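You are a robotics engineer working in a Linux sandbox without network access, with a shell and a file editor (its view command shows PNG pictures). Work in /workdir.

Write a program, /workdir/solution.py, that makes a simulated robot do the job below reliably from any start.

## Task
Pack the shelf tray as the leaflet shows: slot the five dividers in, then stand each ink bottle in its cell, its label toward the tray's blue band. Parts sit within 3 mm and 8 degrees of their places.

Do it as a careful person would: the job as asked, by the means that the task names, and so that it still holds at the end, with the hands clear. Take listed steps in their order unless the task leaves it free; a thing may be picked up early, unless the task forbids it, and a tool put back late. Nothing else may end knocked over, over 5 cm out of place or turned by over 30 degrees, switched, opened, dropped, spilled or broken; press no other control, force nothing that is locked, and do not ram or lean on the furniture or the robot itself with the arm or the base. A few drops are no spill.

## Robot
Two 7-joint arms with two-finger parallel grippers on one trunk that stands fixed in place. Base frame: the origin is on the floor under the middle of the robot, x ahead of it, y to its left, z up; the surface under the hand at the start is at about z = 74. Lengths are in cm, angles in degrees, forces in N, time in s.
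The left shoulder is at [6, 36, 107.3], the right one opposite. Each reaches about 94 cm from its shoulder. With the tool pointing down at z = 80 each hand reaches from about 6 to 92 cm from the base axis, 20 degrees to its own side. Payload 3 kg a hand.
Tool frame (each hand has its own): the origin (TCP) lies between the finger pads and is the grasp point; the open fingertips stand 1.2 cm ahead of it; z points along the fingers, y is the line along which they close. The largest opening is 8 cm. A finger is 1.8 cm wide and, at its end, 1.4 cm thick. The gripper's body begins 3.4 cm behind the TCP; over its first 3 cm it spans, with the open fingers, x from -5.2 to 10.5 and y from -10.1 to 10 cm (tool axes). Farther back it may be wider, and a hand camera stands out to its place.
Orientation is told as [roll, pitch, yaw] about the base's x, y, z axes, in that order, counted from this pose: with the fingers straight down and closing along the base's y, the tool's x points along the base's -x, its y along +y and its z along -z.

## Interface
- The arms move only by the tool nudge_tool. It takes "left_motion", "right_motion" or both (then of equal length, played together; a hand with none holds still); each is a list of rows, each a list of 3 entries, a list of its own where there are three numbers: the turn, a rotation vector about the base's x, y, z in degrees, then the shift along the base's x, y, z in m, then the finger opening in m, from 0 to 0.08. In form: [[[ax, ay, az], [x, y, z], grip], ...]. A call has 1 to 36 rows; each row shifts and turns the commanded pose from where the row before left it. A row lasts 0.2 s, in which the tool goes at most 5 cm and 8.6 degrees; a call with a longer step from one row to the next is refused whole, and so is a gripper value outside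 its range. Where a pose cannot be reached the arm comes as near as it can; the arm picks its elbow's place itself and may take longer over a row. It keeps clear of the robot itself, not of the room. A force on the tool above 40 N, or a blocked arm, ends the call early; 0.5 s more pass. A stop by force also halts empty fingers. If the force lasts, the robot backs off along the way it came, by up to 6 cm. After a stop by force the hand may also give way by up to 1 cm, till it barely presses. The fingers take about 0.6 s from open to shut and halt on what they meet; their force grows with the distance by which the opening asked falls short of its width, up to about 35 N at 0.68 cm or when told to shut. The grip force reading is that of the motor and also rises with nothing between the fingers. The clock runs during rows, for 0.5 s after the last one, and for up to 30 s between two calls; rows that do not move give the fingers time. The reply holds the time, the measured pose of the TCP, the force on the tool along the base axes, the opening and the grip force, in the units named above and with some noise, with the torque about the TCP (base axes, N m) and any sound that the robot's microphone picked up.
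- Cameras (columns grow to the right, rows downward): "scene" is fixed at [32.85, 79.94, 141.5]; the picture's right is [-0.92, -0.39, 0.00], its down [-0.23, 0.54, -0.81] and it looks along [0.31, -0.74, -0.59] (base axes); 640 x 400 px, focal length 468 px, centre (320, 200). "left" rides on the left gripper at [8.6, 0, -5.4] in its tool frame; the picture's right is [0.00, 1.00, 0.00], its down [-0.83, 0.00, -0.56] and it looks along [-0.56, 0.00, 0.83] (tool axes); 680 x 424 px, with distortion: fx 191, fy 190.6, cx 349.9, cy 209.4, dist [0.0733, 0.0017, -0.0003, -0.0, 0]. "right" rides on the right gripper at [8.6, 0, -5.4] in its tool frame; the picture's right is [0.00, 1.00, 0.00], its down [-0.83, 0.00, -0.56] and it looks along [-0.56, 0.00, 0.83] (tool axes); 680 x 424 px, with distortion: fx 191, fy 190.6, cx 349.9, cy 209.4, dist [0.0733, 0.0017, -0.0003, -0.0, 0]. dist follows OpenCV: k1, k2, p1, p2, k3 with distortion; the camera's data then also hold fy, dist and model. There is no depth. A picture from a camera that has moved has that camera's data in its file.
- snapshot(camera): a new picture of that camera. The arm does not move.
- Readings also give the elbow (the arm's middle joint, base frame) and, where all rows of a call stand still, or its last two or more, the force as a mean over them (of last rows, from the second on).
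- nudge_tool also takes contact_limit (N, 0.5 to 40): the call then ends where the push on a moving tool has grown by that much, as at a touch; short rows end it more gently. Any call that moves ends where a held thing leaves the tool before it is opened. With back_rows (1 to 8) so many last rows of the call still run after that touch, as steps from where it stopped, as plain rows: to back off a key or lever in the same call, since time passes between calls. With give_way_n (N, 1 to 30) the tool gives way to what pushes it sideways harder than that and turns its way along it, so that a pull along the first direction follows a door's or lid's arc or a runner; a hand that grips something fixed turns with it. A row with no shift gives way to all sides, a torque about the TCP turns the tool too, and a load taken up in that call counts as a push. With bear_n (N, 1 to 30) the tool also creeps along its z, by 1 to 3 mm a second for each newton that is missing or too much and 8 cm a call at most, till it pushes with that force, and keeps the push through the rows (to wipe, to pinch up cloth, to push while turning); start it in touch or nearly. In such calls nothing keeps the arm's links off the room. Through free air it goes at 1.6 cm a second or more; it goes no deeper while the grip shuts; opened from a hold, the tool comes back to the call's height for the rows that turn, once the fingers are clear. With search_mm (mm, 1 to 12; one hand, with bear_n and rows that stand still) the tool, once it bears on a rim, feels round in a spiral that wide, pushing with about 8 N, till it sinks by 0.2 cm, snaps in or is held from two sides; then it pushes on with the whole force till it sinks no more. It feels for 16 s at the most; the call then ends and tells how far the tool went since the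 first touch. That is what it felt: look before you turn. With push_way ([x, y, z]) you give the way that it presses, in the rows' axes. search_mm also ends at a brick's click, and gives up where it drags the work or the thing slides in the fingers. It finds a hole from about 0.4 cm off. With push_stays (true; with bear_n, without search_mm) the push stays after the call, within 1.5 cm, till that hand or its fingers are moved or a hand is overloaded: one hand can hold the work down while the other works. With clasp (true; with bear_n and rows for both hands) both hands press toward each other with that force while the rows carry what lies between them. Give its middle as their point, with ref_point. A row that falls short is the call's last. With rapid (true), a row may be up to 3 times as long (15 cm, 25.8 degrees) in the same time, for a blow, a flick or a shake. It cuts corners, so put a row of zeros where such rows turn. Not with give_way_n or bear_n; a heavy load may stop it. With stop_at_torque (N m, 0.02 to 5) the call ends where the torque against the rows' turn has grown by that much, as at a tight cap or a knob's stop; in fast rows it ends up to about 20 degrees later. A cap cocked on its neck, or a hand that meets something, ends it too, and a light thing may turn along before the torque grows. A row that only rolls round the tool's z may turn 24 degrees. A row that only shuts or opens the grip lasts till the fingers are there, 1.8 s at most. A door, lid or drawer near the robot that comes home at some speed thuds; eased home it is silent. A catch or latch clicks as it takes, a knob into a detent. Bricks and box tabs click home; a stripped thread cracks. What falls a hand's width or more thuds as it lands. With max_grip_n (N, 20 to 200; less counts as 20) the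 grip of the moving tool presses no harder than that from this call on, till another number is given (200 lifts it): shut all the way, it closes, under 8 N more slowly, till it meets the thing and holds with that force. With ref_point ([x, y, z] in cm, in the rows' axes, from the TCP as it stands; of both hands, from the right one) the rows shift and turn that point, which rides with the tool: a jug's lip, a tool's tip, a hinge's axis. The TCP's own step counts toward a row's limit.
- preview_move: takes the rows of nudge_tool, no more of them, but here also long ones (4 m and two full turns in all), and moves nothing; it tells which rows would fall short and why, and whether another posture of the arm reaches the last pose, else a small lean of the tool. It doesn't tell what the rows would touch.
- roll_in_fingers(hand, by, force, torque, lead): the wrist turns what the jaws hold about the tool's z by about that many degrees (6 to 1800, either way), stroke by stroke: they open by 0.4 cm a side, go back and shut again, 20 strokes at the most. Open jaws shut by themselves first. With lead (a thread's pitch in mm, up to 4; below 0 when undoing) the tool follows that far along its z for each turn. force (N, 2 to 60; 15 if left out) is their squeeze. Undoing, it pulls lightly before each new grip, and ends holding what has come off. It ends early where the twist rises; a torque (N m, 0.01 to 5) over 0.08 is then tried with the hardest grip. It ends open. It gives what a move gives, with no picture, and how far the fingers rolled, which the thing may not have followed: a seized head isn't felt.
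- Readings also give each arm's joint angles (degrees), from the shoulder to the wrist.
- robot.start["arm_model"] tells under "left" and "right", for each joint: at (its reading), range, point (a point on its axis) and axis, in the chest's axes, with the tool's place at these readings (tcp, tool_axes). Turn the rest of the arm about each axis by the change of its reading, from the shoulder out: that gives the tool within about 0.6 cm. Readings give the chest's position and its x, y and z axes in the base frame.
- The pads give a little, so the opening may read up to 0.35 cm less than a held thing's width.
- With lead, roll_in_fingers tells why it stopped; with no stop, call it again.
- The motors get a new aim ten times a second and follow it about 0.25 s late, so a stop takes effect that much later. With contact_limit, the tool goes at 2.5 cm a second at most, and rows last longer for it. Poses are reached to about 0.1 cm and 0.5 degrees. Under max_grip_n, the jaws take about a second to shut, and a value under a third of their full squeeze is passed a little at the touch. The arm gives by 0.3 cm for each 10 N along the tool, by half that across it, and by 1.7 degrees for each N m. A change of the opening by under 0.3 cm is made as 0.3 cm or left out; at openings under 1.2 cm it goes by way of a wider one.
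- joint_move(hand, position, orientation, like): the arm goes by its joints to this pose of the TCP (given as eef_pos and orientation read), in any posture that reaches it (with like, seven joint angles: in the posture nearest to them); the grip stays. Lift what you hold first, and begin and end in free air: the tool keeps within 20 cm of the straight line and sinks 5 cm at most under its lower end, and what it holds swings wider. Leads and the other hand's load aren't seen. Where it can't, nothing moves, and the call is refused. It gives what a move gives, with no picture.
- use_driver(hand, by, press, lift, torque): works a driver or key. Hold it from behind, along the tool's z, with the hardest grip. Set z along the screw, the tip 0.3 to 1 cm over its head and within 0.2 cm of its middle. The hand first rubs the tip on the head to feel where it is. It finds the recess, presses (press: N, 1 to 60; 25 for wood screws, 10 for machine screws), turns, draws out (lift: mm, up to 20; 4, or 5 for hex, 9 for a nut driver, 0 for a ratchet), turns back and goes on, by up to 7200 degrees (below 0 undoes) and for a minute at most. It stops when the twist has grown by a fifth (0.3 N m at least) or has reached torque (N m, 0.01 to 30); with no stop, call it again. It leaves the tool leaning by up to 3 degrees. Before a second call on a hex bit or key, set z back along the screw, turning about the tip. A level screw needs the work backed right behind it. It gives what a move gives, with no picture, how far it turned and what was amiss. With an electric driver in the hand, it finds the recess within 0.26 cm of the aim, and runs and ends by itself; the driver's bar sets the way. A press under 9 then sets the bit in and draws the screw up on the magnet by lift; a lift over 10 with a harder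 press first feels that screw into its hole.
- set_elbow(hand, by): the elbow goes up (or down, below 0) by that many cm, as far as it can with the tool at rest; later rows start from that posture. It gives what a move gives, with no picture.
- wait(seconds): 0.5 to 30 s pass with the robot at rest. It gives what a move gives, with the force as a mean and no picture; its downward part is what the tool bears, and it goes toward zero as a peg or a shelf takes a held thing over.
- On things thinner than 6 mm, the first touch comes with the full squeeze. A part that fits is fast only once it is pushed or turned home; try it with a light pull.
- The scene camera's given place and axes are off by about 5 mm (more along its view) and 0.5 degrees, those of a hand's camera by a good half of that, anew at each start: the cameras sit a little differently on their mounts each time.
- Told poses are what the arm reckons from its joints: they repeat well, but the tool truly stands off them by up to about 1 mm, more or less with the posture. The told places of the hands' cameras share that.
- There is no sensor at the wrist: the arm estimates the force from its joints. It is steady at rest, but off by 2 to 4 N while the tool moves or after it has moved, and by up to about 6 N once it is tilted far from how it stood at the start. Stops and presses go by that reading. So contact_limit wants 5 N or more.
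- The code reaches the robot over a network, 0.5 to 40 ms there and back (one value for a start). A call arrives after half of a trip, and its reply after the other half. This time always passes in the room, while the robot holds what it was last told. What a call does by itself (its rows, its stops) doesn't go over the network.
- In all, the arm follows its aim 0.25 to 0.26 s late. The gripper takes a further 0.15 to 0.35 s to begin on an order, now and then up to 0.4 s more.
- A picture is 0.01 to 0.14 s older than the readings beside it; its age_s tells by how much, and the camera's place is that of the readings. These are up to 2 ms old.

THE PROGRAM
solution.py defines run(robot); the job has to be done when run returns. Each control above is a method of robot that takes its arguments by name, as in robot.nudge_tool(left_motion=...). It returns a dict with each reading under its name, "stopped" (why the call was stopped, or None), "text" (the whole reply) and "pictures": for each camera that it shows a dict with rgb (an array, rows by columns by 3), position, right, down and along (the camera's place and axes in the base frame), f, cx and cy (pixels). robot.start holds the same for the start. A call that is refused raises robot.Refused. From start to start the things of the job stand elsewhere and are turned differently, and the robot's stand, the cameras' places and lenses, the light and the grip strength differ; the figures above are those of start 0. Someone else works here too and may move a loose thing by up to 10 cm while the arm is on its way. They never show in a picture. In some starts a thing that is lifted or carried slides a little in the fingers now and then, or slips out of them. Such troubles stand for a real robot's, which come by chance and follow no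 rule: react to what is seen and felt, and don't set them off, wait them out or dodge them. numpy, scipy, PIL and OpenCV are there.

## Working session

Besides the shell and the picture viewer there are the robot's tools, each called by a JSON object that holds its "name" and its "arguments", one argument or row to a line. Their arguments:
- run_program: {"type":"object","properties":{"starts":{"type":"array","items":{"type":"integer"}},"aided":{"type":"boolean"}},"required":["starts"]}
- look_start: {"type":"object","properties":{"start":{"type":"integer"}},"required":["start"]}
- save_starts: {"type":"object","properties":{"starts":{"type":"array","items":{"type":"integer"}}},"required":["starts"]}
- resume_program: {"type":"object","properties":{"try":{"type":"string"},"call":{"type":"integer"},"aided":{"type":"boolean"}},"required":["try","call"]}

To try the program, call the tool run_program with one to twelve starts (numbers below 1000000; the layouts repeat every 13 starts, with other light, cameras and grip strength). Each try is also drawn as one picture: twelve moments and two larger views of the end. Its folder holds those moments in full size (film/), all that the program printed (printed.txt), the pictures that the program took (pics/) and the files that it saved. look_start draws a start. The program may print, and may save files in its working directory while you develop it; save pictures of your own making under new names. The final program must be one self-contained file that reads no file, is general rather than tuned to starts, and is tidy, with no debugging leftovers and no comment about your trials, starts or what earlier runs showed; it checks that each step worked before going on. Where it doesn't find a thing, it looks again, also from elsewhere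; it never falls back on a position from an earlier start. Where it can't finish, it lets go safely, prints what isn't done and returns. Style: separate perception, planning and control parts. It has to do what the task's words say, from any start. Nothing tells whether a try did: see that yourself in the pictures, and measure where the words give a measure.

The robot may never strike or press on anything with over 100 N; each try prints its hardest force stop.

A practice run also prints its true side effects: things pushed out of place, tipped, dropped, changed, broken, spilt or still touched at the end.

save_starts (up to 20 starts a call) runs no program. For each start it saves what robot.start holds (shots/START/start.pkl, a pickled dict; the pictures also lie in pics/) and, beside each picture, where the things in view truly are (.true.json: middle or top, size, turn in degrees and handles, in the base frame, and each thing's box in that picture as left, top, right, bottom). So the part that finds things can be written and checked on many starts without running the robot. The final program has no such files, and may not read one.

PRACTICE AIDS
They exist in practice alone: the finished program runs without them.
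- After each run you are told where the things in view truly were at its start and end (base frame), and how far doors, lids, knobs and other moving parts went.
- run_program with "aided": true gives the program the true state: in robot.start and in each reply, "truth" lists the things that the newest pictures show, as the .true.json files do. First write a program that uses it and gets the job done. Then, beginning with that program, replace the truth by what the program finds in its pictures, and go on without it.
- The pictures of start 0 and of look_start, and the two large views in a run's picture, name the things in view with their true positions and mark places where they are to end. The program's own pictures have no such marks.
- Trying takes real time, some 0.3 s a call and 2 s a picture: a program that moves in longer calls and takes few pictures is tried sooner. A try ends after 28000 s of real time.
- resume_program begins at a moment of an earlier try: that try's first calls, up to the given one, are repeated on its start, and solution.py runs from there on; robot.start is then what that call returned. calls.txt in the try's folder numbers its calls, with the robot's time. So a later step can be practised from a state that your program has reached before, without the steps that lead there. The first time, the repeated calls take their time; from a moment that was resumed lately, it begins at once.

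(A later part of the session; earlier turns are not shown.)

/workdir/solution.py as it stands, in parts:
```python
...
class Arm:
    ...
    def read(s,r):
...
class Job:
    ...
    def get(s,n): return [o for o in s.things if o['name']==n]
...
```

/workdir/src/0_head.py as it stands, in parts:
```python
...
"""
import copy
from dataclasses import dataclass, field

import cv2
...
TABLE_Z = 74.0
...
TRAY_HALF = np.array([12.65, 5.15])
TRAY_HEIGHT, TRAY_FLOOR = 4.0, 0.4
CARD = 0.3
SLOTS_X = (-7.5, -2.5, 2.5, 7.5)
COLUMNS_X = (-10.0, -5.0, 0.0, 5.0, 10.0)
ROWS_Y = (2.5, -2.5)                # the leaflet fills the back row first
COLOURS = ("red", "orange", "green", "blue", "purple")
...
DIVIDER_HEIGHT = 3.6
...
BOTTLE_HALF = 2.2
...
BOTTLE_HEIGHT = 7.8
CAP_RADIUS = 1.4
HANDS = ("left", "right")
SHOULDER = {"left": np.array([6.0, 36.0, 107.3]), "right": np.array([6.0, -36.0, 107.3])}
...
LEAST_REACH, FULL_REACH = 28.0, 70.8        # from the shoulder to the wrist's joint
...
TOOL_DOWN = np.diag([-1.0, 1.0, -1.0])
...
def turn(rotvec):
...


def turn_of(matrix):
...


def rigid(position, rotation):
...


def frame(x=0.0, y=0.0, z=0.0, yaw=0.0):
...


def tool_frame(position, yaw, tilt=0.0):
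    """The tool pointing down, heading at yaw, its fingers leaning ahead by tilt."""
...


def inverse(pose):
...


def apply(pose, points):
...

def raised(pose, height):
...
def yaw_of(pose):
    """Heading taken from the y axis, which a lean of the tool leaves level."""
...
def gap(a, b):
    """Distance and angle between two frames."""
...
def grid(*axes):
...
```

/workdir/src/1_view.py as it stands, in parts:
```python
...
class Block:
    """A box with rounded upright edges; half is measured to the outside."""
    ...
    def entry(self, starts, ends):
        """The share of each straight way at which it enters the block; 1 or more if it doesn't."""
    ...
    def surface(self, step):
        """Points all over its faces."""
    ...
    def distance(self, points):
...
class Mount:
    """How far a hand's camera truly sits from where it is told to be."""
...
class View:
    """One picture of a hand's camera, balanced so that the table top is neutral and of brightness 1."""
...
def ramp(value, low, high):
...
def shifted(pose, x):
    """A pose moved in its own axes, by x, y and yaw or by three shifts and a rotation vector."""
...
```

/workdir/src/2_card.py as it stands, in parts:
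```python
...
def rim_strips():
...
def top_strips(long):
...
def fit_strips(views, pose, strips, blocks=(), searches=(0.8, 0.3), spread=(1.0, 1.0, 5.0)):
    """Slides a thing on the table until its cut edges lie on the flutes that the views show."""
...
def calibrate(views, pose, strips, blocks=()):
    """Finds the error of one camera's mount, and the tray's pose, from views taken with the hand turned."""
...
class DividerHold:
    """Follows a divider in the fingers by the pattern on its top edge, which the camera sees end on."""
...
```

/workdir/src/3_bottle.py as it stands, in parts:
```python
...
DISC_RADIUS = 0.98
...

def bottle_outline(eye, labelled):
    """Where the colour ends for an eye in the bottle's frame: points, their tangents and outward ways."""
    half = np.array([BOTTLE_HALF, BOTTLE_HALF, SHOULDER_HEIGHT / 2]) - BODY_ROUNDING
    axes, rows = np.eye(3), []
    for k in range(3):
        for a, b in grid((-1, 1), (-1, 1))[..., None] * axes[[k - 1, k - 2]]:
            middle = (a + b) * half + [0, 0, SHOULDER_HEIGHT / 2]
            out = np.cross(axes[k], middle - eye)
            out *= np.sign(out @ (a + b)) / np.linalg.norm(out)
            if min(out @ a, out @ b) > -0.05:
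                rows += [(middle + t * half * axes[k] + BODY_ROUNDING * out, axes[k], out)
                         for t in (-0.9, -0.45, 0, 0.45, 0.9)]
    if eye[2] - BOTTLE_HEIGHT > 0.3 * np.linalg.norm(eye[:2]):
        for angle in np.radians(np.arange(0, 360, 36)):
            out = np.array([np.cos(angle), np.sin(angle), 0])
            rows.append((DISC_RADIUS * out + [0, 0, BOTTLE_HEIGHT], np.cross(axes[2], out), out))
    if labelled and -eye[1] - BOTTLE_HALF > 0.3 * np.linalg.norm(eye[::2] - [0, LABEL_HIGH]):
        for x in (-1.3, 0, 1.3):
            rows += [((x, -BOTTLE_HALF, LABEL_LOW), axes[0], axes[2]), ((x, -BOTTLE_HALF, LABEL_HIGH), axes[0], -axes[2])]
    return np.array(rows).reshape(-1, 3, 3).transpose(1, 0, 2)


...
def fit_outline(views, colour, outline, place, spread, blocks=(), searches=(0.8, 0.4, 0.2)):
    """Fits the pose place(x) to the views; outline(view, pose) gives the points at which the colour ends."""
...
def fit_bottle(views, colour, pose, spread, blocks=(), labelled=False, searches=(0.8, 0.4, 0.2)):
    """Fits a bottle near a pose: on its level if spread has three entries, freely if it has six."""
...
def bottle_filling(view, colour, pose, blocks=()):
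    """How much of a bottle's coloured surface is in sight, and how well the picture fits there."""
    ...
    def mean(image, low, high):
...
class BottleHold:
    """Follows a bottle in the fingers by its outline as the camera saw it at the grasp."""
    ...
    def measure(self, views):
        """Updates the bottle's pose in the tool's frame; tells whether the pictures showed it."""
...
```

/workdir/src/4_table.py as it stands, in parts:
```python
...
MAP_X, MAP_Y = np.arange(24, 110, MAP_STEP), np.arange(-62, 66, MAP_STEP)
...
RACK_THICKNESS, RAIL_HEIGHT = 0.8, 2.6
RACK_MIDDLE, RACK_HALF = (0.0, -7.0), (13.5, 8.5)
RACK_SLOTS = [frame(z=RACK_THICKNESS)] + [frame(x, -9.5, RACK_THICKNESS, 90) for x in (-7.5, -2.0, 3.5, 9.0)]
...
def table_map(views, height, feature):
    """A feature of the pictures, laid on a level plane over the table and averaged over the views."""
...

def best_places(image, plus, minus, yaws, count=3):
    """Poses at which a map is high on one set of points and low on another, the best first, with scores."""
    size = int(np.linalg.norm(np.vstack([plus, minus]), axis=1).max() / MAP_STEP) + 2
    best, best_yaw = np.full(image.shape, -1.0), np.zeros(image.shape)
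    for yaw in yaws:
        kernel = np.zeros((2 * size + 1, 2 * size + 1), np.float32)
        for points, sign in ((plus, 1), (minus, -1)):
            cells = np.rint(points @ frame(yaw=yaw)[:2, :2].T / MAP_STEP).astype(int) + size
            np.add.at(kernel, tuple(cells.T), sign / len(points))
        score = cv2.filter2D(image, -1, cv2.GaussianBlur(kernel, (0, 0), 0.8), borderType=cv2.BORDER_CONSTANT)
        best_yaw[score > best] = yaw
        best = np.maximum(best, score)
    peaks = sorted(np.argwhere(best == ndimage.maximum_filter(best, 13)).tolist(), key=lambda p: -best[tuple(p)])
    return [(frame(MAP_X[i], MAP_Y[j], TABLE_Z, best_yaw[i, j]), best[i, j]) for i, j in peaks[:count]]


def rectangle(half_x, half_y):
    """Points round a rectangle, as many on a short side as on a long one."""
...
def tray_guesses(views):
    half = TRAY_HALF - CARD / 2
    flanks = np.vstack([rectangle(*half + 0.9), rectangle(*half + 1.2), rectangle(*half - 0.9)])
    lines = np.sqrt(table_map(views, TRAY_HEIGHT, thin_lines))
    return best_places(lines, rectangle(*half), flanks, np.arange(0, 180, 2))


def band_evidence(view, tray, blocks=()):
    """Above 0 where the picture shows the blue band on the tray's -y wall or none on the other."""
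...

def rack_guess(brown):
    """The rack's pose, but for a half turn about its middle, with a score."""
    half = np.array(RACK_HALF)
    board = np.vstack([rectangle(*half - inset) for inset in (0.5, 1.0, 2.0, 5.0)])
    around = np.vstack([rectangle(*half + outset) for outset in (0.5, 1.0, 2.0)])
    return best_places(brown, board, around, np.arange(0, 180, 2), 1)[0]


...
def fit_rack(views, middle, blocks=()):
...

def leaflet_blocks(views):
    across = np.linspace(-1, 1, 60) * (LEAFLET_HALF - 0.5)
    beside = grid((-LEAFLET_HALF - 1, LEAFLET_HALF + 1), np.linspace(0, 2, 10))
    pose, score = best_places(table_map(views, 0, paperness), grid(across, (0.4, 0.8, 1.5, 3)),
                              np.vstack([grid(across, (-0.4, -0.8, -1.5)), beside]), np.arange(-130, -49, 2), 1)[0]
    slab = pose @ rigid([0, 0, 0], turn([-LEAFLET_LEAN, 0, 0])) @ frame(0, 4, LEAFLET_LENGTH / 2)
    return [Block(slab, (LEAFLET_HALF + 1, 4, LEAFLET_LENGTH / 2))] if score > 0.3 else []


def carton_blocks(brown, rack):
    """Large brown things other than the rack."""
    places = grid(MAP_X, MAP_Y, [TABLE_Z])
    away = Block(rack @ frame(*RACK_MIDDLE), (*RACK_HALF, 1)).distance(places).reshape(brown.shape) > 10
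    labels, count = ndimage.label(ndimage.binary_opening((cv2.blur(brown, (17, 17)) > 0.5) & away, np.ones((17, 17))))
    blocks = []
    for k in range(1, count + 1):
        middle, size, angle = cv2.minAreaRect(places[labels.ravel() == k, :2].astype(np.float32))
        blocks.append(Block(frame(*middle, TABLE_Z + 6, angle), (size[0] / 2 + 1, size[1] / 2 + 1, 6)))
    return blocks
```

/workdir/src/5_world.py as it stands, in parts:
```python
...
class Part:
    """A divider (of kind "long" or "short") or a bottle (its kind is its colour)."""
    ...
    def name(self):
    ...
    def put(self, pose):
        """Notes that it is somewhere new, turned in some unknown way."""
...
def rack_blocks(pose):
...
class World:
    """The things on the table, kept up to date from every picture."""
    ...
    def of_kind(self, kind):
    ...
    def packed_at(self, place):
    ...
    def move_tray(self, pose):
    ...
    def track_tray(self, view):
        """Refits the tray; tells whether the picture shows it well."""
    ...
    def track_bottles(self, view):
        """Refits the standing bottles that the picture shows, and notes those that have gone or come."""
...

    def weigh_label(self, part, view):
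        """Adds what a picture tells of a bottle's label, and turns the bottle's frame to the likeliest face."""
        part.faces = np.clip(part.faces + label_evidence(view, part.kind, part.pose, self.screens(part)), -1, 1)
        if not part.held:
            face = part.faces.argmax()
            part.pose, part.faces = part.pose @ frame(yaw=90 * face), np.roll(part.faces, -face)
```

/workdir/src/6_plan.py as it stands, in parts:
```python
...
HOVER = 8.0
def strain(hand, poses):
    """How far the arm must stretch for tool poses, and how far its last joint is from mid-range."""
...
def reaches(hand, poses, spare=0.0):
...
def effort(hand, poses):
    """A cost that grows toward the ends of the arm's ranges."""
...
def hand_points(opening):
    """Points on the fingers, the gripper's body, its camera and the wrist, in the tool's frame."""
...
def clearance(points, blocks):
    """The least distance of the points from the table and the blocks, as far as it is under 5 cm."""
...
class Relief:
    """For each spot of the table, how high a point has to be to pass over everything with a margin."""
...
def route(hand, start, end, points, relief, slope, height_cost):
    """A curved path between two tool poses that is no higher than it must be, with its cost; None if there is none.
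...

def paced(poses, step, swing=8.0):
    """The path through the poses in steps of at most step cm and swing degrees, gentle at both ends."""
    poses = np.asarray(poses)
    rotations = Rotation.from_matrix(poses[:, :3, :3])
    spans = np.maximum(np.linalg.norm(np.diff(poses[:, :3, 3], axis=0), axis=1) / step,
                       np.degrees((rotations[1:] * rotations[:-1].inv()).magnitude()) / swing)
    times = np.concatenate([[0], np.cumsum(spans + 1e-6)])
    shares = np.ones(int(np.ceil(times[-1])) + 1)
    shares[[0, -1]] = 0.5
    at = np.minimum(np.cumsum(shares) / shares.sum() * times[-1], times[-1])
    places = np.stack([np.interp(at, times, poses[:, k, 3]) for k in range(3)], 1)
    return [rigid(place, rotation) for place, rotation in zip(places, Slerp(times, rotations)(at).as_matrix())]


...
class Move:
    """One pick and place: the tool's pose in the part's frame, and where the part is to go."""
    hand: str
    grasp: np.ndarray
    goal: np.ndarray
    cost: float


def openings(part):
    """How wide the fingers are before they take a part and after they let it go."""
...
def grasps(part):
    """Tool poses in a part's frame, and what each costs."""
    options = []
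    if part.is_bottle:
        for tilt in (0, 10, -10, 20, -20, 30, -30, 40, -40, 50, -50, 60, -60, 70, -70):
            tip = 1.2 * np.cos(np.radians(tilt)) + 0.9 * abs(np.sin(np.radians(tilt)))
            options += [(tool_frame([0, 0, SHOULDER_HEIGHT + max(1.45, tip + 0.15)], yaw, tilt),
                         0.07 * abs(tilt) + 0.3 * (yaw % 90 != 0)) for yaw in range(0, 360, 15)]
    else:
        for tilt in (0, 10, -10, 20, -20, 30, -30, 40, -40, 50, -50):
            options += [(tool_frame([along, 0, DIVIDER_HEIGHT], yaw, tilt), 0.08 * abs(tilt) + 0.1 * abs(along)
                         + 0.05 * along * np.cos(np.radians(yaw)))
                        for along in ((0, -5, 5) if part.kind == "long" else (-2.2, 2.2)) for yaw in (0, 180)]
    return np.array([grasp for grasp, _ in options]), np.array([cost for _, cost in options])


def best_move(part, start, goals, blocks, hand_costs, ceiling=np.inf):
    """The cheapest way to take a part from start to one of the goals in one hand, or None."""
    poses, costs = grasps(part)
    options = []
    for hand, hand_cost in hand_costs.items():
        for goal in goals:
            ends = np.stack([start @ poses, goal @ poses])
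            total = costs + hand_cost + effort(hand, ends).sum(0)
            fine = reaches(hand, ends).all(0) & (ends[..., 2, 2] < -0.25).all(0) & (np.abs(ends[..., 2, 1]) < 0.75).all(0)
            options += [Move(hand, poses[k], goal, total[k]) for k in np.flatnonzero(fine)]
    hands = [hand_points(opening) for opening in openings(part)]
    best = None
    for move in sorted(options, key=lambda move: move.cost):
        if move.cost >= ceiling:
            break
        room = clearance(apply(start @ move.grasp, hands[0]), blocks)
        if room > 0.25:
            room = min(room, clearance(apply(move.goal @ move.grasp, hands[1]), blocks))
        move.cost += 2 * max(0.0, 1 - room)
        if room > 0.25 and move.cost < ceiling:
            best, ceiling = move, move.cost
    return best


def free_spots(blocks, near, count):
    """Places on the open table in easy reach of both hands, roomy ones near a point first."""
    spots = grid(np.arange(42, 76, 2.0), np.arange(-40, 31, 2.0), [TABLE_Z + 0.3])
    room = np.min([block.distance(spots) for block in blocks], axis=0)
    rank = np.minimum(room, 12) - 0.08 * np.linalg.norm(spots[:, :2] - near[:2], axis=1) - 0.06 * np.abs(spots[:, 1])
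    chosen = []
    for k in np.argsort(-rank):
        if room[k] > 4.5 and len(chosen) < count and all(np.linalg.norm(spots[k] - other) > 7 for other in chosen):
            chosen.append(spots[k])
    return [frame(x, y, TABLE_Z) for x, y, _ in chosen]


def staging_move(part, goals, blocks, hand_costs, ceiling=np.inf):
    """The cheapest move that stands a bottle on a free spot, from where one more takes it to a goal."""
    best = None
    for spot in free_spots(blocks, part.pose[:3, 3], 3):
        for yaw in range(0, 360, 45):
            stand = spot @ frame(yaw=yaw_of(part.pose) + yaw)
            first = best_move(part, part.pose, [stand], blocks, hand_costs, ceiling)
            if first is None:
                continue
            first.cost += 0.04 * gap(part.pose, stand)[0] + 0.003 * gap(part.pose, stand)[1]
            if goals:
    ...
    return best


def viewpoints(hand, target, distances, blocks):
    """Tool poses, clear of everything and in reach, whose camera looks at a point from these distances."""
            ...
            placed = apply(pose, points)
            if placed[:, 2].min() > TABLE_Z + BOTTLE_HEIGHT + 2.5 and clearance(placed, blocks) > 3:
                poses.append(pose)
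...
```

```bash
cd /workdir && python - <<'E'
s=open('src/6_plan.py').read()
s=s.replace("SHOULDER_HEIGHT + max(1.45, tip + 0.15)","SHOULDER_HEIGHT + tip + 0.35")
a=s.index("def best_move"); b=s.index("def free_spots")
s=s[:a]+'''def best_move(part, starts, goals, blocks, hand_costs, ceiling=np.inf):
    """The cheapest way to take a part from one of the starts to one of the goals in one hand, or None."""
    poses, costs = grasps(part)
    hands = [hand_points(opening) for opening in openings(part)]
    ends = [np.array([pose @ poses for pose in side]) for side in (starts, goals)]

    @functools.cache
    def room(side, index, grasp):
        return clearance(apply(ends[side][index, grasp], hands[side]), blocks)

    options = []
    for hand, hand_cost in hand_costs.items():
        first, last = (np.where(reaches(hand, end) & (end[..., 2, 2] < -0.25) & (np.abs(end[..., 2, 1]) < 0.75),
                                effort(hand, end), np.inf) for end in ends)
        total = first[:, None] + last + costs + hand_cost
        options += [(total[i, j, k], hand, i, j, k) for i, j, k in np.argwhere(total < ceiling)]
    best = None
    for cost, hand, i, j, k in sorted(options):
        if cost < ceiling and room(0, i, k) > 0.25 and room(1, j, k) > 0.25:
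            cost += sum(1.5 * max(0.0, 1 - value) for value in (room(0, i, k), room(1, j, k)))
            if cost < ceiling:
                best, ceiling = Move(hand, poses[k], starts[i], goals[j], cost), cost
    return best


'''+s[b:]
a=s.index("def staging_move"); b=s.index("def viewpoints")
s=s[:a]+'''def stands(blocks, near, count=3):
    return [spot @ frame(yaw=yaw) for spot in free_spots(blocks, near, count) for yaw in range(0, 360, 45)]


def staging_move(part, goals, blocks, hand_costs, ceiling=np.inf):
    """The cheapest move that stands a bottle on a free spot, from where one more takes it to a goal."""
    best = None
    spots = stands(blocks, part.pose[:3, 3])
    if best_move(part, [part.pose], spots, blocks, hand_costs) is None:
        return None
    if goals and best_move(part, spots, goals, blocks, hand_costs) is None:
        return None
    for stand in spots:
        move = best_move(part, [part.pose], [stand], blocks, hand_costs, ceiling)
        if move is None:
            continue
        move.cost += np.dot(gap(part.pose, stand), (0.04, 0.003))
        if goals:
            onward = best_move(part, [stand], goals, blocks, {hand: 0.5 * (hand != move.hand) for hand in HANDS},
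                               ceiling - move.cost)
            move.cost += onward.cost if onward else np.inf
        if move.cost < ceiling:
            best, ceiling = move, move.cost
    return best


'''+s[b:]
s=s.replace('''    grasp: np.ndarray
    goal: np.ndarray
''','''    grasp: np.ndarray
    start: np.ndarray
    goal: np.ndarray
''')
s+='''

def tray_shift(world, part, place, hand_costs):
    """A small slide of the tray, held by a wall, after which a part can be put in its place; or None."""
    (x, y), tray = TRAY_HALF - CARD / 2, world.tray
    walls = [(along, side * y, yaw) for along in COLUMNS_X for side in (-1, 1) for yaw in (0, 180)]
    holds = [tool_frame([u, v, TRAY_HEIGHT], yaw) for u, v, yaw in walls]
    packed = [other for other in world.parts if other.place is not None]
    around = [block for other in world.parts if other.is_loose for block in other.blocks()]
    around += world.fixed + rack_blocks(world.rack)
    outline = Block(frame(z=2.5), (*TRAY_HALF + 0.6, 1.5)).surface(1.0)
    shifts = [shift for shift in grid(np.arange(-4, 4.1), np.arange(-4, 4.1), np.arange(-20, 21, 5)) if np.hypot(*shift[:2]) <= 4.2]
    for shift in sorted(shifts, key=lambda shift: np.linalg.norm(shift / [1, 1, 5])):
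        goal = shifted(tray, shift)
        tools = goal @ place @ frame(z=DIVIDER_HEIGHT) @ np.array([tool_frame([0, 0, 0], yaw) for yaw in (0, 180)])
        if not any(reaches(hand, tools, 1).any() for hand in hand_costs):
            continue
        if any(clearance(apply(shifted(tray, share * shift), outline), around) < 0.9 for share in (0.5, 1)):
            continue
        moves = [Move(hand, hold, tray, goal, cost + effort(hand, tray @ hold) + 0.1 * abs(hold[0, 3]))
                 for hand, cost in hand_costs.items() for hold in holds if reaches(hand, np.array([tray, goal]) @ hold, 1).all()]
        for move in sorted(moves, key=lambda move: move.cost):
            inside = [block for other in packed for block in other.blocks()]
            if (clearance(apply(tray @ move.grasp, hand_points(2.0)), around + inside) > 0.5
                    and clearance(apply(goal @ move.grasp, hand_points(2.0)), around) > 0.5):
                return move
    return None
'''
open('src/6_plan.py','w').write(s)
s=open('src/0_head.py').read()
s=s.replace("import copy\n","import copy\nimport functools\n")
open('src/0_head.py','w').write(s)

s=open('src/3_bottle.py').read()
s=s.replace('''def bottle_outline(eye, labelled):''','''def disc_outline():
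    outs = np.array([frame(yaw=yaw)[:3, 0] for yaw in range(0, 360, 36)])
    return np.array([DISC_RADIUS * outs + [0, 0, BOTTLE_HEIGHT], np.cross([0, 0, 1], outs), outs])


def bottle_outline(eye, labelled):''')
s=s.replace('''        for angle in np.radians(np.arange(0, 360, 36)):
            out = np.array([np.cos(angle), np.sin(angle), 0])
            rows.append((DISC_RADIUS * out + [0, 0, BOTTLE_HEIGHT], np.cross(axes[2], out), out))
''','''        rows += list(disc_outline().transpose(1, 0, 2))
''')
open('src/3_bottle.py','w').write(s)

s=open('src/4_table.py').read()
s=s.replace('''def leaflet_blocks(views):''','''def fit_tray(views, guesses, blocks=()):
    """The guess at the tray, refined, with which the most of its rim agrees."""
    fits = [fit_strips(views, pose, rim_strips(), blocks, searches, (3, 3, 5))
            for pose in guesses for searches in ((1.2, 0.6), (4.0, 1.2, 0.6))]
    return max(fits, key=lambda fit: fit.share * fit.count)


def leaflet_blocks(views, tray):''')
s=s.replace('''    pose, score = best_places(table_map(views, 0, paperness), grid(across, (0.4, 0.8, 1.5, 3)),
''','''    paper = table_map(views, 0, paperness) * (map_distance(Block(tray, (*TRAY_HALF, 1))) > 4)
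    pose, score = best_places(paper, grid(across, (0.4, 0.8, 1.5, 3)),
''')
s=s.replace('''def best_places(''','''def map_distance(block):
    return block.distance(grid(MAP_X, MAP_Y, [TABLE_Z])).reshape(len(MAP_X), len(MAP_Y))


def best_places(''')
s=s.replace('''    away = Block(rack @ frame(*RACK_MIDDLE), (*RACK_HALF, 1)).distance(places).reshape(brown.shape) > 10
''','''    away = map_distance(Block(rack @ frame(*RACK_MIDDLE), (*RACK_HALF, 1))) > 10
''')
s=s.replace("    return best_places(lines, rectangle(*half), flanks, np.arange(0, 180, 2))","    return [pose for pose, _ in best_places(lines, rectangle(*half), flanks, np.arange(0, 180, 2), 4)]")
s=s.replace('''def rack_guess(brown):
    """The rack's pose, but for a half turn about its middle, with a score."""''','''def rack_guesses(brown):
    """Poses of the middle of the rack's board, but for a half turn."""''')
s=s.replace("    return best_places(brown, board, around, np.arange(0, 180, 2), 1)[0]","    return [pose for pose, _ in best_places(brown, board, around, np.arange(0, 180, 2), 3)]")
s=s.replace("def best_places(image, plus, minus, yaws, count=3):","def best_places(image, plus, minus, yaws, count):")
open('src/4_table.py','w').write(s)

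s=open('src/5_world.py').read()
s=s.replace('''    def weigh_label(self''','''    def refit(self, part, view):
        """Fits a part that should be near its known pose to a close picture; tells whether it is there."""
        screens = self.screens(part)
        if part.is_bottle:
            spread = (0.5, 0.5, 10) if part.is_upright else (0.3, 0.3, 0.3, 3, 3, 3)
            fit = fit_bottle([view], part.kind, part.pose, spread, screens, part.is_labelled, (0.6, 0.3, 0.2))
            there = fit.share > 0.4 and bottle_filling(view, part.kind, fit.pose, screens)[1] > 0.55
        else:
            fit = fit_strips([view], part.pose, top_strips(part.kind == "long"), screens, (0.6, 0.25), (0.01, 0.3, 1.0))
            there = fit.share > 0.5
        if there:
            part.pose, part.missing = fit.pose, False
        return there

    def sits(self, part, view):
        """Whether a picture shows a packed part in its place; None if it doesn't tell."""
        screens = self.screens(part)
        if part.is_bottle:
            if view.eye[2] - part.pose[2, 3] - BOTTLE_HEIGHT < 0.4 * np.linalg.norm(view.eye - part.pose[:3, 3]):
                return None
            fit = fit_outline([view], part.kind, lambda *_: disc_outline(), lambda x: part.pose @ frame(*x), (0.3, 0.3),
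                              screens, (0.4, 0.2))
            return None if fit.count < 9 else fit.share > 0.45 and gap(fit.pose, part.pose)[0] < 0.4
        strips = top_strips(part.kind == "long")
        fit = fit_strips([view], part.pose, strips, screens, (0.4,), (0.01, 0.3, 2.0))
        stray = np.linalg.norm(apply(fit.pose, strips[:, 0]) - apply(part.pose, strips[:, 0]), axis=1).max()
        return None if fit.count < 2 else fit.share > 0.5 and stray < 0.25

    def weigh_label(self''')
open('src/5_world.py','w').write(s)
E
cat > src/7_control.py <<'E'


# ======================================================================================
# Control
# ======================================================================================

class Setback(Exception):
    """A step did not work; the job looks again and plans anew."""


class Slipped(Setback):
    """What the hand held has left it."""


class Arm:
    """One arm with its gripper and camera. It keeps the commanded pose, on which each row builds."""

    def __init__(self, robot, hand):
        self.robot, self.hand, self.mount = robot, hand, Mount()
        self._read(robot.start)
        self.aim, self.grip = self.pose, self.opening
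        self.part = self.hold = None

    def _read(self, reply):
        rotation = Rotation.from_euler("xyz", reply[f"{self.hand}_orientation"], degrees=True).as_matrix()
        self.pose = rigid(reply[f"{self.hand}_eef_pos"], rotation @ TOOL_DOWN)
        self.opening = reply[f"{self.hand}_opening"]
        if getattr(self, "part", None):
            self.part.pose = self.pose @ self.hold.pose

    def _rows(self, poses):
        rows = []
        for pose in poses:
            rows.append([turn_of(pose @ inverse(self.aim)).tolist(), ((pose - self.aim)[:3, 3] / 100).tolist(),
                         float(np.clip(self.grip, 0, 8) / 100)])
            self.aim = pose
        return rows

    def follow(self, poses, touch=None):
        """Goes through the poses, one a row. With touch (N) it stops at a contact, and tells whether it did."""
        options = {"contact_limit": touch} if touch else {}
        for first in range(0, len(poses), 36):
            before = self.aim
            try:
                reply = self.robot.nudge_tool(**{f"{self.hand}_motion": self._rows(poses[first:first + 36])}, **options)
            except self.robot.Refused as refusal:
                self.aim = before
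                raise Setback(f"a move was refused: {refusal}") from refusal
            self._read(reply)
            shift, angle = gap(self.aim, self.pose)
            stopped = reply["stopped"]
            self.aim = self.pose if stopped or shift > 0.25 or angle > 1 else between(self.aim, self.pose, 0.25)
            if self.part and self.grip == 0 and ("left the tool" in (stopped or "") or self.opening < 0.1):
                raise Slipped(f"the {self.part.name} slipped out of the fingers")
            if stopped and touch:
                return True
            if stopped or shift > 1.0 or angle > 5:
                raise Setback(f"the {self.hand} arm did not get through: {stopped or 'it fell short'}")
        return False

    def glide(self, *legs, step=3.0, touch=None):
        """Goes along each leg, a pose or a list of poses, and comes to rest at the end of each."""
        poses, last = [], self.aim
        for leg in legs:
            path = [last, *np.reshape(leg, (-1, 4, 4))]
            if any(max(gap(last, pose)) > 0.02 for pose in path):
                poses += paced(path, step) + [path[-1]]
            last = path[-1]
        return self.follow(poses, touch)

    def set_fingers(self, opening):
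        self.grip = opening
        self.follow([self.aim])

    def swing_to(self, pose):
        """Goes to a pose by the joints, for when the tool can't be led there."""
        angles = Rotation.from_matrix(pose[:3, :3] @ TOOL_DOWN).as_euler("xyz", degrees=True)
        try:
            self._read(self.robot.joint_move(hand=self.hand, position=pose[:3, 3].tolist(), orientation=angles.tolist()))
        except self.robot.Refused as refusal:
            raise Setback(f"the {self.hand} arm found no way: {refusal}") from refusal
        self.aim = self.pose

    def picture(self):
        return View(self.robot.snapshot(camera=self.hand)["pictures"][self.hand], self.mount, self.opening)
E
cat >> src/0_head.py <<'E'


def between(a, b, share):
    return rigid(a[:3, 3] + share * (b - a)[:3, 3], turn(share * turn_of(b @ inverse(a))) @ a[:3, :3])
E
cat > src/8_job.py <<'E'


# ======================================================================================
# The job: moving about and looking
# ======================================================================================

PARKED = {"left": tool_frame([42, 46, 102], 0), "right": tool_frame([42, -46, 102], 0)}
SURVEY = {"left": [tool_frame([47, 16, 98], -15, -10), tool_frame([75, 8, 98], -45), tool_frame([70, 36, 97], 0)],
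          "right": [tool_frame([45, -28, 98], 0, -10), tool_frame([70, -46, 98], 40), tool_frame([75, -20, 98], -10),
                    tool_frame([58, 2, 98], -40)]}


class GiveUp(Exception):
    """There is no way to do a step."""


class Scout:
    """Moves the empty hands about, one at a time, and finds out where things are."""

    def __init__(self, robot):
        self.robot = robot
        self.arms = {hand: Arm(robot, hand) for hand in HANDS}
        self.arm = self.arms["left"]
        self.world = World()

    def other(self, arm):
        return self.arms["right" if arm.hand == "left" else "left"]

    def obstacles(self, arm, *but):
        """Everything that an arm has to keep clear of, the other hand included."""
        other = Block(frame(*self.other(arm).pose[:2, 3], TABLE_Z + 30), (12, 12, 30), 6)
        return self.world.blocks(*but, solid_tray=True) + [other]

    def hand_costs(self):
        return {hand: 0.6 * (hand != self.arm.hand) for hand in HANDS}

    def use(self, hand):
        """Makes a hand the working one, after parking the other."""
        arm = self.arms[hand]
        if gap(self.other(arm).pose, PARKED[self.other(arm).hand])[0] > 2:
            self.fly(self.other(arm), PARKED[self.other(arm).hand])
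        self.arm = arm
        return arm

    def fly(self, arm, pose, floor=BOTTLE_HEIGHT + 2):
        """Takes an empty hand to a pose, above the height of the bottles all the way."""
        relief = Relief(self.obstacles(arm), floor, 2.5, 2.0)
        found = route(arm.hand, arm.aim, pose, hand_points(arm.grip), relief, 0.35, 0.0)
        if found:
            arm.glide(*legs(arm.aim, found[0], pose), step=4.7)
        else:
            arm.glide(raised(arm.aim, max(0.0, TABLE_Z + 30 - arm.aim[2, 3])))
            arm.swing_to(raised(pose, max(0.0, TABLE_Z + 30 - pose[2, 3])))
            arm.glide(pose)

    def look(self):
        """A picture from the working hand, with the world brought up to date from it."""
        view = self.arm.picture()
        self.world.track_tray(view)
        self.world.track_bottles(view)
        return view

    def go_to_see(self, target, distances, merit, floor=BOTTLE_HEIGHT + 2):
        """Takes a camera to where it looks at a point and merit(eye) is high, with little travel."""
        options = []
        for hand, arm in self.arms.items():
            parked = Block(frame(*PARKED[self.other(arm).hand][:2, 3], TABLE_Z + 30), (14, 14, 30), 6)
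            for pose in viewpoints(hand, target, distances, self.world.blocks() + [parked], floor):
                travel = np.dot(gap(arm.pose, pose), (0.002, 0.0004)) + 0.15 * (arm is not self.arm)
                options.append((merit(apply(pose, CAMERA_MOUNT[:3, 3])) - travel - 0.05 * effort(hand, pose), hand, pose))
        if not options:
            raise Setback("there is no place to look from")
        _, hand, pose = max(options, key=lambda option: option[0])
        self.fly(self.use(hand), pose, floor)

    def views_round(self, target, count, distances=(20, 26), floor=BOTTLE_HEIGHT + 2):
        """Pictures of a point from as different sides as there are, one after another."""
        ways = []

        def merit(eye):
            way = (eye - target) / np.linalg.norm(eye - target)
            return min([np.linalg.norm(way - other) for other in ways], default=1.0) - 2 * abs(way[2] - 0.85)

        for _ in range(count):
            self.go_to_see(target, distances, merit, floor)
            view = self.look()
            ways.append((view.eye - target) / np.linalg.norm(view.eye - target))
            yield view

    def sweep(self):
        """Pictures of the whole table."""
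        views = []
        for hand in sorted(HANDS, key=lambda hand: hand != self.arm.hand):
            for pose in SURVEY[hand]:
                self.fly(self.use(hand), pose, floor=20)
                views.append(self.arm.picture())
        return views

    def tray_views(self, hand, tray):
        """Three close pictures of the tray, with the hand turned between them."""
        way = np.append(tray[:2, 3] - SHOULDER[hand][:2], 0)
        views = []
        for yaw in (-85, 0, 85):
            pose = tool_frame(tray[:3, 3] + [0, 0, 14.5], np.degrees(np.arctan2(way[1], way[0])) + yaw)
            while strain(hand, pose)[0] > FULL_REACH - 1 or clearance(apply(pose, hand_points(8)), self.world.fixed) < 3:
                pose[:3, 3] -= way / np.linalg.norm(way)
            self.fly(self.use(hand), pose)
            views.append(self.arm.picture())
        return views

    def survey(self):
        """Finds the tray, sets the cameras right by it, and finds everything else."""
        world = self.world
        views = [View(self.robot.start["pictures"][hand], arm.mount, arm.opening) for hand, arm in self.arms.items()]
        self.fly(self.arms["right"], PARKED["right"], floor=20)
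        for _ in range(2):
            views += self.sweep()
            if self.find_tray(views):
                break
        else:
            raise GiveUp("the tray was not found")
        world.fixed = leaflet_blocks(views, world.tray)
        self.find_rack(views)
        for view in views:
            world.track_bottles(view)
        for part in world.parts:
            part.faces = np.zeros(4)
            for view in views if part.is_bottle else ():
                if bottle_filling(view, part.kind, part.pose, world.screens(part))[1] > 0.6:
                    world.weigh_label(part, view)
        self.find_band(views)

    def find_tray(self, views):
        """Finds the tray but for a half turn, and each camera's mount. Adds its pictures to the views."""
        guesses = tray_guesses(views)
        for guess in guesses:
            self.world.fixed = leaflet_blocks(views, guess)
            for hand in sorted(HANDS, key=lambda hand: hand != self.arm.hand):
                close = self.tray_views(hand, guess)
                fit = calibrate(close, fit_tray(close, [guess, *guesses]).pose, rim_strips())
                if fit.share < 0.4:
                    self.arm.mount.error = np.eye(4)
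                    break
                guess = fit.pose
                views += close
            else:
                self.world.move_tray(guess)
                return True
        return False

    def find_rack(self, views):
        world = self.world
        brown = table_map(views, RACK_THICKNESS, brownness)
        for guess in rack_guesses(brown):
            close = list(views)
            for view in self.views_round(guess[:3, 3] + [0, 0, 4], 3, (17, 20)):
                close = [*close, view][-2:] if len(close) < len(views) else [view]
                fit = fit_rack(close, guess)
                if fit.share > 0.65 and fit.count >= 9:
                    world.rack = fit.pose
                    world.fixed += carton_blocks(brown, fit.pose)
                    world.parts += [Part("short" if k else "long", fit.pose @ slot) for k, slot in enumerate(RACK_SLOTS)]
                    return
        raise GiveUp("the dividers were not found")

    def find_band(self, views):
        """Turns the tray's frame so that the blue band is on its -y wall."""
        world = self.world
        evidence = sum(band_evidence(view, world.tray, world.screens()[5:]) for view in views)
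        for side in (1, -1, 1):
            if abs(evidence) > 0.5:
                break
            self.go_to_see(world.tray[:3, 3], (22, 27), lambda eye: side * apply(inverse(world.tray), eye)[1] / 20)
            evidence += band_evidence(self.look(), world.tray, world.screens()[5:])
        if abs(evidence) < 0.15:
            raise GiveUp("the tray's blue band was not found")
        world.move_tray(world.tray @ frame(yaw=180 * (evidence < 0)))

    def refind_tray(self):
        """Looks for a tray that is no longer where it was."""
        world, views = self.world, []
        for view in self.views_round(world.tray[:3, 3], 4, (26, 30)):
            views.append(view)
            if not world.tray_missing:
                return
            guesses = [pose @ frame(yaw=180 * np.round((yaw_of(world.tray) - yaw_of(pose)) / 180))
                       for pose in tray_guesses(views)]
            fit = fit_tray(views, [world.tray, *guesses])
            if fit.share > 0.5 and fit.count >= 8:
                world.move_tray(fit.pose)
                return
        raise Setback("the tray was not found again")

    def read_label(self, part):
        """Looks at a bottle from further sides until it is known where its label is."""
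        world = self.world

        def merit(eye):
            gain = 0.0
            for k in np.flatnonzero(part.faces > -0.3):
                face = part.pose @ frame(yaw=90 * k)
                middle = apply(face, [[0, -BOTTLE_HALF, 3.3]])
                slant = -face[:3, 1] @ (eye - middle[0]) / np.linalg.norm(eye - middle)
                gain += ramp(slant, 0.2, 0.55) * all(block.entry(eye, middle)[0] >= 1 for block in world.screens(part))
            return gain - any(np.linalg.norm(eye - other) < 5 for other in tried)

        tried = []
        while not part.is_labelled:
            if len(tried) == 3:
                return False
            self.go_to_see(apply(part.pose, [0, 0, 4]), (18, 24), merit)
            tried.append(self.look().eye)
            if part.missing:
                raise Setback(f"the {part.name} is not where it was")
        return True

    def locate(self, part):
        """Looks for a part that is not where it was thought to be: round that place first, then everywhere."""
        for view in self.views_round(np.append(part.pose[:2, 3], TABLE_Z + 2), 3, (26, 30), floor=14):
            if not part.missing:
                return
        for view in self.sweep():
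            self.world.track_bottles(view)
        if part.missing:
            raise Setback(f"the {part.name} was not found")
E
cat > src/9_pack.py <<'E'


# ======================================================================================
# The job: picking and placing
# ======================================================================================

PLACES = ([("long", frame(z=TRAY_FLOOR))] + [("short", frame(x, 0, TRAY_FLOOR, 90)) for x in SLOTS_X]
          + [(colour, frame(x, y, TRAY_FLOOR)) for y in ROWS_Y for colour, x in zip(COLOURS, COLUMNS_X)])
OVER_RIM = TRAY_HEIGHT - TRAY_FLOOR + 0.7       # how far above its place a part waits to go in
TRIES = 10


class Packer(Scout):
    """Fills the tray's places in the leaflet's order."""

    def take(self, part, move):
        """Closes the fingers on a part, after a look from above it, and checks that they hold it."""
        arm, world = self.use(move.hand), self.world
        arm.grip = openings(part)[0]
        self.fly(arm, raised(move.start @ move.grasp, HOVER))
        view = self.look()
        there = world.refit(part, view)
        part.missing = not there
        shift, angle = gap(part.pose, move.start)
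        if not there or shift > 0.8 or angle > 7:
            raise Setback(f"the {part.name} is not where it was")
        grasp = part.pose @ move.grasp
        arm.glide([raised(grasp, 5), raised(grasp, 2.4)])
        if arm.glide(grasp, step=0.5, touch=10):
            raise Setback(f"the hand met something on its way to the {part.name}")
        arm.set_fingers(0)
        view = arm.picture()
        before = part.pose
        if part.is_bottle:
            holds = abs(arm.opening - 2 * CAP_RADIUS + 0.1) < 0.3 and world.refit(part, view)
            part.pose = part.pose @ frame(yaw=0.6 * np.clip(turn_of(inverse(part.pose) @ before)[2], -3, 3))
            hold = BottleHold(view, part.kind, part.pose, part.is_labelled)
        else:
            holds = 0.1 < arm.opening < 2 * CARD
            hold = DividerHold(view, part.kind, view.tool @ inverse(move.grasp))
        if not holds:
            part.missing = True
            raise Setback(f"the fingers did not get the {part.name}")
        part.held, part.place, arm.part, arm.hold = True, None, part, hold

    def carry(self, goal, side=None):
        """Carries the held part to a pose, no higher than need be; by way of a pose beside it if that is lower."""
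        arm = self.arm
        load = np.vstack([block.surface(1.0) for block in arm.part.blocks(arm.hold.pose)])
        points = np.vstack([hand_points(arm.opening), load])
        blocks = self.obstacles(arm, arm.part)
        relief = Relief(blocks, 1.2, 1.0, 0.7)
        ways = [[goal]]
        if side is not None:
            sweep = np.array([between(side, goal, share) for share in np.linspace(0, 1, 7)]) @ inverse(arm.hold.pose)
            if reaches(arm.hand, sweep).all() and all(clearance(apply(pose, points), blocks) > 0.3 for pose in sweep):
                ways.append([side, goal])
        options = []
        for way in ways:
            tools = [pose @ inverse(arm.hold.pose) for pose in way]
            found = route(arm.hand, arm.aim, tools[0], points, relief, 1.5, 0.5)
            if found:
                cost = found[1] + 3 * (found[0][-1, 2, 3] - tools[0][2, 3]) + 8 * (len(way) - 1)
                options.append((cost, legs(arm.aim, found[0], tools[0]) + tools[1:]))
        if not options:
            raise Setback(f"there is no path for the {arm.part.name}")
        arm.glide(*min(options, key=lambda option: option[0])[1])

    def check_hold(self):
        """Looks whether the held part has slid in the fingers; if it seems so, once more from a little higher."""
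        arm = self.arm
        before, view = arm.hold.pose, self.look()
        shown = arm.hold.measure([view])
        shift, angle = gap(before, arm.hold.pose)
        if not shown or shift > 0.15 or angle > 1.5:
            arm.hold.pose = before
            arm.glide(raised(arm.aim, 2.5))
            arm.hold.measure([view, self.look()])

    def lower(self, goal, height, offset=(0.0, 0.0)):
        """Lines the held part up above its goal and lowers it gently. Returns how far short it stopped."""
        arm = self.arm
        tool = goal @ frame(*offset) @ inverse(arm.hold.pose)
        if not reaches(arm.hand, tool, -0.7) or clearance(
                apply(tool, hand_points(arm.opening)), self.world.blocks(arm.part)) < -0.1:
            raise Setback(f"the {arm.part.name} has slid too far in the fingers")
        above = raised(tool, height)
        arm.glide(raised(above, max(0.0, arm.aim[2, 3] - above[2, 3])), above, step=1.5)
        for touch in (8, 14):
            if not arm.glide(tool, step=0.5, touch=touch) or arm.pose[2, 3] - tool[2, 3] > height - 1.5:
                break
        return arm.pose[2, 3] - tool[2, 3]

    def let_go(self):
        """Opens the fingers and lifts the hand away, ending a little aside for a look at what it left."""
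        arm = self.arm
        part, arm.part, arm.hold = arm.part, None, None
        arm.grip = max(arm.grip, 0.0)
        if part:
            part.held = False
        arm.set_fingers(openings(part)[1] if part else max(arm.grip, arm.opening + 1.5))
        up = raised(arm.aim, HOVER)
        asides = [up @ frame(y=side) for side in (3.5, -3.5) if part and not part.is_bottle]
        arm.glide([raised(arm.aim, 5), next((pose for pose in asides if reaches(arm.hand, pose)), up)])

    def pack(self, place):
        """Puts the held part into its place in the tray."""
        world, arm, part = self.world, self.arm, self.arm.part
        over = raised(world.tray @ place, OVER_RIM)
        self.carry(over, over @ frame(y=6.2 * np.sign(place[1, 3])) if part.is_bottle else None)
        for offset in ((0, 0), (0, 0), (0.2, 0.2), (-0.2, -0.2), (0.2, -0.2), (-0.2, 0.2)):
            self.check_hold()
            if world.tray_missing:
                raise Setback("the tray is not where it was")
            if self.lower(world.tray @ place, OVER_RIM, offset) < 0.6:
                break
            arm.glide(raised(arm.aim, max(0.0, over[2, 3] + 1 - part.pose[2, 3])), step=1.5)
        else:
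            raise Setback(f"the {part.name} did not go in")
        part.place, part.pose = place, world.tray @ place
        self.let_go()
        if world.sits(part, self.look()) is not True:
            self.inspect([part])

    def stand(self, goal):
        """Sets the held part down outside the tray."""
        part = self.arm.part
        height = 1.2 if part.is_bottle else RAIL_HEIGHT
        self.carry(raised(goal, height))
        self.check_hold()
        if self.lower(goal, height) > 0.8:
            raise Setback(f"the {part.name} could not be set down")
        part.pose = goal
        self.let_go()
        part.missing = not self.world.refit(part, self.look())

    def set_aside(self):
        """Puts what the hand holds where it is safe: a bottle on the open table, a divider in the rack."""
        world, arm, part = self.world, self.arm, self.arm.part
        blocks = world.blocks(part)
        if part.is_bottle:
            goals = stands(blocks, part.pose[:3, 3], 6)
        else:
            slots = [world.rack @ slot for k, slot in enumerate(RACK_SLOTS) if (k == 0) == (part.kind == "long")]
            goals = [slot @ frame(yaw=yaw) for slot in slots for yaw in (0, 180) if all(
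                other is part or gap(other.pose, slot)[0] > 2 for other in world.parts)]
        for goal in sorted(goals, key=lambda goal: np.dot(gap(goal, part.pose), (1, 0.1))):
            tool = goal @ inverse(arm.hold.pose)
            if reaches(arm.hand, tool) and clearance(apply(tool, hand_points(openings(part)[1])), blocks) > 0.5:
                return self.stand(goal)
        raise Setback(f"there is no place to put the {part.name} down")

    def inspect(self, parts):
        """Looks from further sides until each of some packed parts has been seen in its place or found amiss."""
        world = self.world
        votes = dict.fromkeys(parts, 0)
        middle = np.mean([part.pose[:3, 3] for part in parts], axis=0) + [0, 0, 4]
        for view in self.views_round(middle, 3, (18, 22)):
            for part in parts:
                votes[part] += {True: 2, False: -1, None: 0}[world.sits(part, view)]
            if min(votes.values()) > 0 and not world.tray_missing:
                return
        if world.tray_missing:
            raise Setback("the tray is not where it was")
        for part in parts:
            if votes[part] < 0:
                part.place, part.missing = None, True
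                print(f"The {part.name} does not sit in its place.")

    def slide_tray(self, move):
        arm, world = self.use(move.hand), self.world
        arm.grip = 2.0
        self.fly(arm, raised(move.start @ move.grasp, HOVER))
        self.look()
        if world.tray_missing or gap(world.tray, move.start)[0] > 0.8:
            raise Setback("the tray is not where it was")
        arm.glide(raised(world.tray @ move.grasp, 2))
        if arm.glide(world.tray @ move.grasp, step=0.5, touch=10):
            raise Setback("the hand met something on its way to the tray")
        arm.set_fingers(0)
        grasp = inverse(world.tray) @ arm.aim
        arm.glide(raised(move.goal @ grasp, 0.05), step=0.5, touch=15)
        slid = arm.pose @ inverse(grasp)
        world.move_tray(frame(*slid[:2, 3], TABLE_Z, yaw_of(slid)))
        self.let_go()
        self.look()

    def choose(self, kind, place):
        """The part to go into a place, its move, and the pose in the tray that the move ends in, if it does."""
        world = self.world
        places = [place] if kind in COLOURS else [place, place @ frame(yaw=180)]
        goals = [world.tray @ pose for pose in places]
        options = []
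        for part in world.of_kind(kind):
            if part.is_loose:
                blocks = world.blocks(part)
                move = best_move(part, [part.pose], goals, blocks, self.hand_costs()) if part.is_upright else None
                if move:
                    options.append((move.cost, part, move, inverse(world.tray) @ move.goal))
                if part.is_bottle and (move is None or move.cost > 6):
                    move = staging_move(part, goals, blocks, self.hand_costs())
                    if move:
                        options.append((move.cost + 3, part, move, None))
        return min(options, key=lambda option: option[0])[1:] if options else None

    def make_room(self, kind, place):
        """Moves the tray or a bottle that stands in the way of filling a place."""
        world = self.world
        parts = [part for part in world.of_kind(kind) if part.is_loose]
        if kind not in COLOURS:
            move = tray_shift(world, parts[0], place, self.hand_costs())
            if move and gap(move.start, move.goal) != (0, 0):
                return self.slide_tray(move)
        spots = [part.pose for part in parts] + [world.tray @ place]
        others = [other for other in world.parts if other.is_bottle and other not in parts]
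        for other in sorted(others, key=lambda other: min(gap(other.pose, spot)[0] for spot in spots) + 5 * (not other.is_loose))[:4]:
            move = staging_move(other, [], world.blocks(other), self.hand_costs())
            if move:
                self.take(other, move)
                return self.stand(move.goal)
        raise GiveUp(f"no {kind} part can be brought to its place")

    def advance(self, kind, place):
        """Takes one step toward filling a place."""
        world = self.world
        if world.tray_missing:
            self.refind_tray()
        for part in world.parts:
            if part.missing and part.is_loose and part.kind == kind:
                self.locate(part)
        if not any(part.is_loose for part in world.of_kind(kind)):
            for view in self.sweep():
                world.track_bottles(view)
            raise Setback(f"no {kind} part was in sight")
        for part in world.of_kind(kind):
            if part.is_bottle and part.is_loose and part.is_upright:
                self.read_label(part)
        choice = self.choose(kind, place)
        if choice is None:
            return self.make_room(kind, place)
        part, move, ending = choice
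        if part.is_bottle and not part.is_labelled:
            move, ending = staging_move(part, [], world.blocks(part), self.hand_costs()) or move, None
        self.take(part, move)
        if ending is None:
            self.stand(move.goal)
        else:
            self.pack(ending)

    def recover(self, setback):
        """Gets the working hand empty and clear after a step that failed, and looks again."""
        print(f"Setback: {setback}.")
        arm = self.arm
        if arm.part and not isinstance(setback, Slipped):
            try:
                return self.set_aside()
            except Setback as further:
                print(f"Setback: {further}.")
                if arm.part and not isinstance(further, Slipped):
                    arm.glide(raised(arm.aim, TABLE_Z - arm.part.pose[2, 3]), step=0.5, touch=8)
        if arm.part:
            arm.part.put(frame(*arm.part.pose[:2, 3], TABLE_Z))
            arm.part.missing = True
        if arm.part or arm.pose[2, 3] < TABLE_Z + BOTTLE_HEIGHT + 3:
            self.let_go()
        self.robot.wait(seconds=1.5)
        self.look()

    def fill(self, kind, place):
        for _ in range(TRIES):
            if self.world.packed_at(place):
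                return
            try:
                self.advance(kind, place)
            except Setback as setback:
                self.recover(setback)

    def open_places(self):
        return [(kind, place) for kind, place in PLACES if not self.world.packed_at(place)]

    def work(self):
        self.survey()
        for places in (PLACES[:5], PLACES):
            for _ in range(3):
                for kind, place in places:
                    self.fill(kind, place)
                self.inspect([part for part in self.world.parts if part.place is not None])
                if all(self.world.packed_at(place) for _, place in places):
                    break

    def finish(self):
        for hand in sorted(HANDS, key=lambda hand: hand != self.arm.hand):
            self.fly(self.arms[hand], PARKED[hand])


def run(robot):
    packer = Packer(robot)
    try:
        packer.work()
    except (GiveUp, Setback) as reason:
        print(f"Stopping: {reason}.")
    packer.finish()
    for kind, place in packer.open_places():
        print(f"Not done: the {kind} part at {place[:2, 3].tolist()} in the tray.")
E
python - <<'E'
s=open('/workdir/src/6_plan.py').read()
s=s.replace('''def paced(''','''def legs(start, path, end):
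    """A route as legs: a straight rise or descent of some length is a leg of its own."""
    rise, descent = path[0, 2, 3] - start[2, 3] > 0.5, path[-1, 2, 3] - end[2, 3] > 0.5
    return [path[:1]] * rise + [path if descent else [*path[:-1], end]] + [end] * descent


def paced(''')
s=s.replace("rise, descent = path[0, 2, 3] - start[2, 3] > 0.5, path[-1, 2, 3] - end[2, 3] > 0.5","rise, descent = int(path[0, 2, 3] - start[2, 3] > 0.5), int(path[-1, 2, 3] - end[2, 3] > 0.5)")
s=s.replace("def viewpoints(hand, target, distances, blocks):","def viewpoints(hand, target, distances, blocks, floor):").replace("TABLE_Z + BOTTLE_HEIGHT + 2.5 and","TABLE_Z + floor and")
open('/workdir/src/6_plan.py','w').write(s)
E
cat > dev/tail.py <<'E'


# ---------------------------------------------------------------- development only
import pickle, time, traceback
_run = run
LOG = []
CUR = {}
def _stack(): return '>'.join(f.name for f in traceback.extract_stack()[:-2] if f.name in vars(Packer) or f.name in vars(Scout))
def _state():
    p = CUR.get('p')
    if p is None: return None
    w = p.world
    return dict(tray=w.tray, rack=w.rack, fixed=[(b.pose, b.half) for b in w.fixed], tray_missing=w.tray_missing, parts=[dict(copy.deepcopy(vars(x))) for x in w.parts],
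                mounts={h: a.mount.error.copy() for h, a in p.arms.items()}, hand=p.arm.hand, hold=None if p.arm.hold is None else p.arm.hold.pose)
class Proxy:
    def __init__(s, r): s.r = r; s.start = r.start; s.Refused = r.Refused; s.n = 0; s.clock = 0; s.truth = {}
    def __getattr__(s, name):
        def call(**kw):
            st = _stack()
            if HOOK: kw = HOOK(s, name, kw, st) or kw
            r = getattr(s.r, name)(**kw); s.n += 1
            e = dict(kind=name, tag=st, n=s.n, truth=r.get('truth'), state=_state())
            if name == 'snapshot':
                h = kw['camera']; p = dict(r['pictures'][h]); p['png'] = cv2.imencode('.png', p.pop('rgb'))[1]
                e.update(kind='snap', hand=h, pic=p, opening=CUR['p'].arms[h].opening, pose=CUR['p'].arms[h].pose)
                print(f"{s.n:4d} {s.clock:6.1f} snap {h[0]} {st}")
            else:
                e.update(rep={k: v for k, v in r.items() if k not in ('pictures', 'truth')}, args=kw); s.clock = r.get('clock', s.clock)
                for h in HANDS:
                    if h + '_motion' in kw or kw.get('hand') == h:
                        print(f"{s.n:4d} {s.clock:6.1f} {name[:5]} {h[0]} {st} n{len(kw.get(h + '_motion', []))} p{r[h + '_eef_pos']} o{r[h + '_orientation']} F{r[h + '_wrist_force']} g{r[h + '_opening']} {(r['stopped'] or '')[:70]}")
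            LOG.append(e)
            return r
        return call
HOOK = None
_init = Packer.__init__
def _i(self, robot): CUR['p'] = self; _init(self, robot)
Packer.__init__ = _i
def run(robot):
    t0 = time.process_time()
    for h in HANDS:
        if h not in robot.start.get('pictures', {}): continue
        p = dict(robot.start['pictures'][h]); p['png'] = cv2.imencode('.png', p.pop('rgb'))[1]
        LOG.append(dict(kind='snap', tag='start', n=0, hand=h, pic=p, opening=8, truth=robot.start.get('truth'), state=None, pose=None))
    try: _run(Proxy(robot))
    except Exception: print('CRASH', traceback.format_exc())
    finally:
        LOG.append(dict(kind='end', tag='end', n=-1, truth=None, state=_state()))
        pickle.dump(LOG, open('log.pkl', 'wb'))
    print('cpu %.0f' % (time.process_time() - t0)); print(' ' * 3000)
E
cat > mk.sh <<'E'
#!/bin/bash
cd /workdir; cat src/[0-9]*.py "$@" > solution.py; python -c "import ast;ast.parse(open('solution.py').read())"; wc -l solution.py
E
chmod +x mk.sh; ./mk.sh dev/tail.py; python -m pyflakes solution.py 2>&1 | head
```

```text
1920 solution.py
python3.13: No module named pyflakes
```

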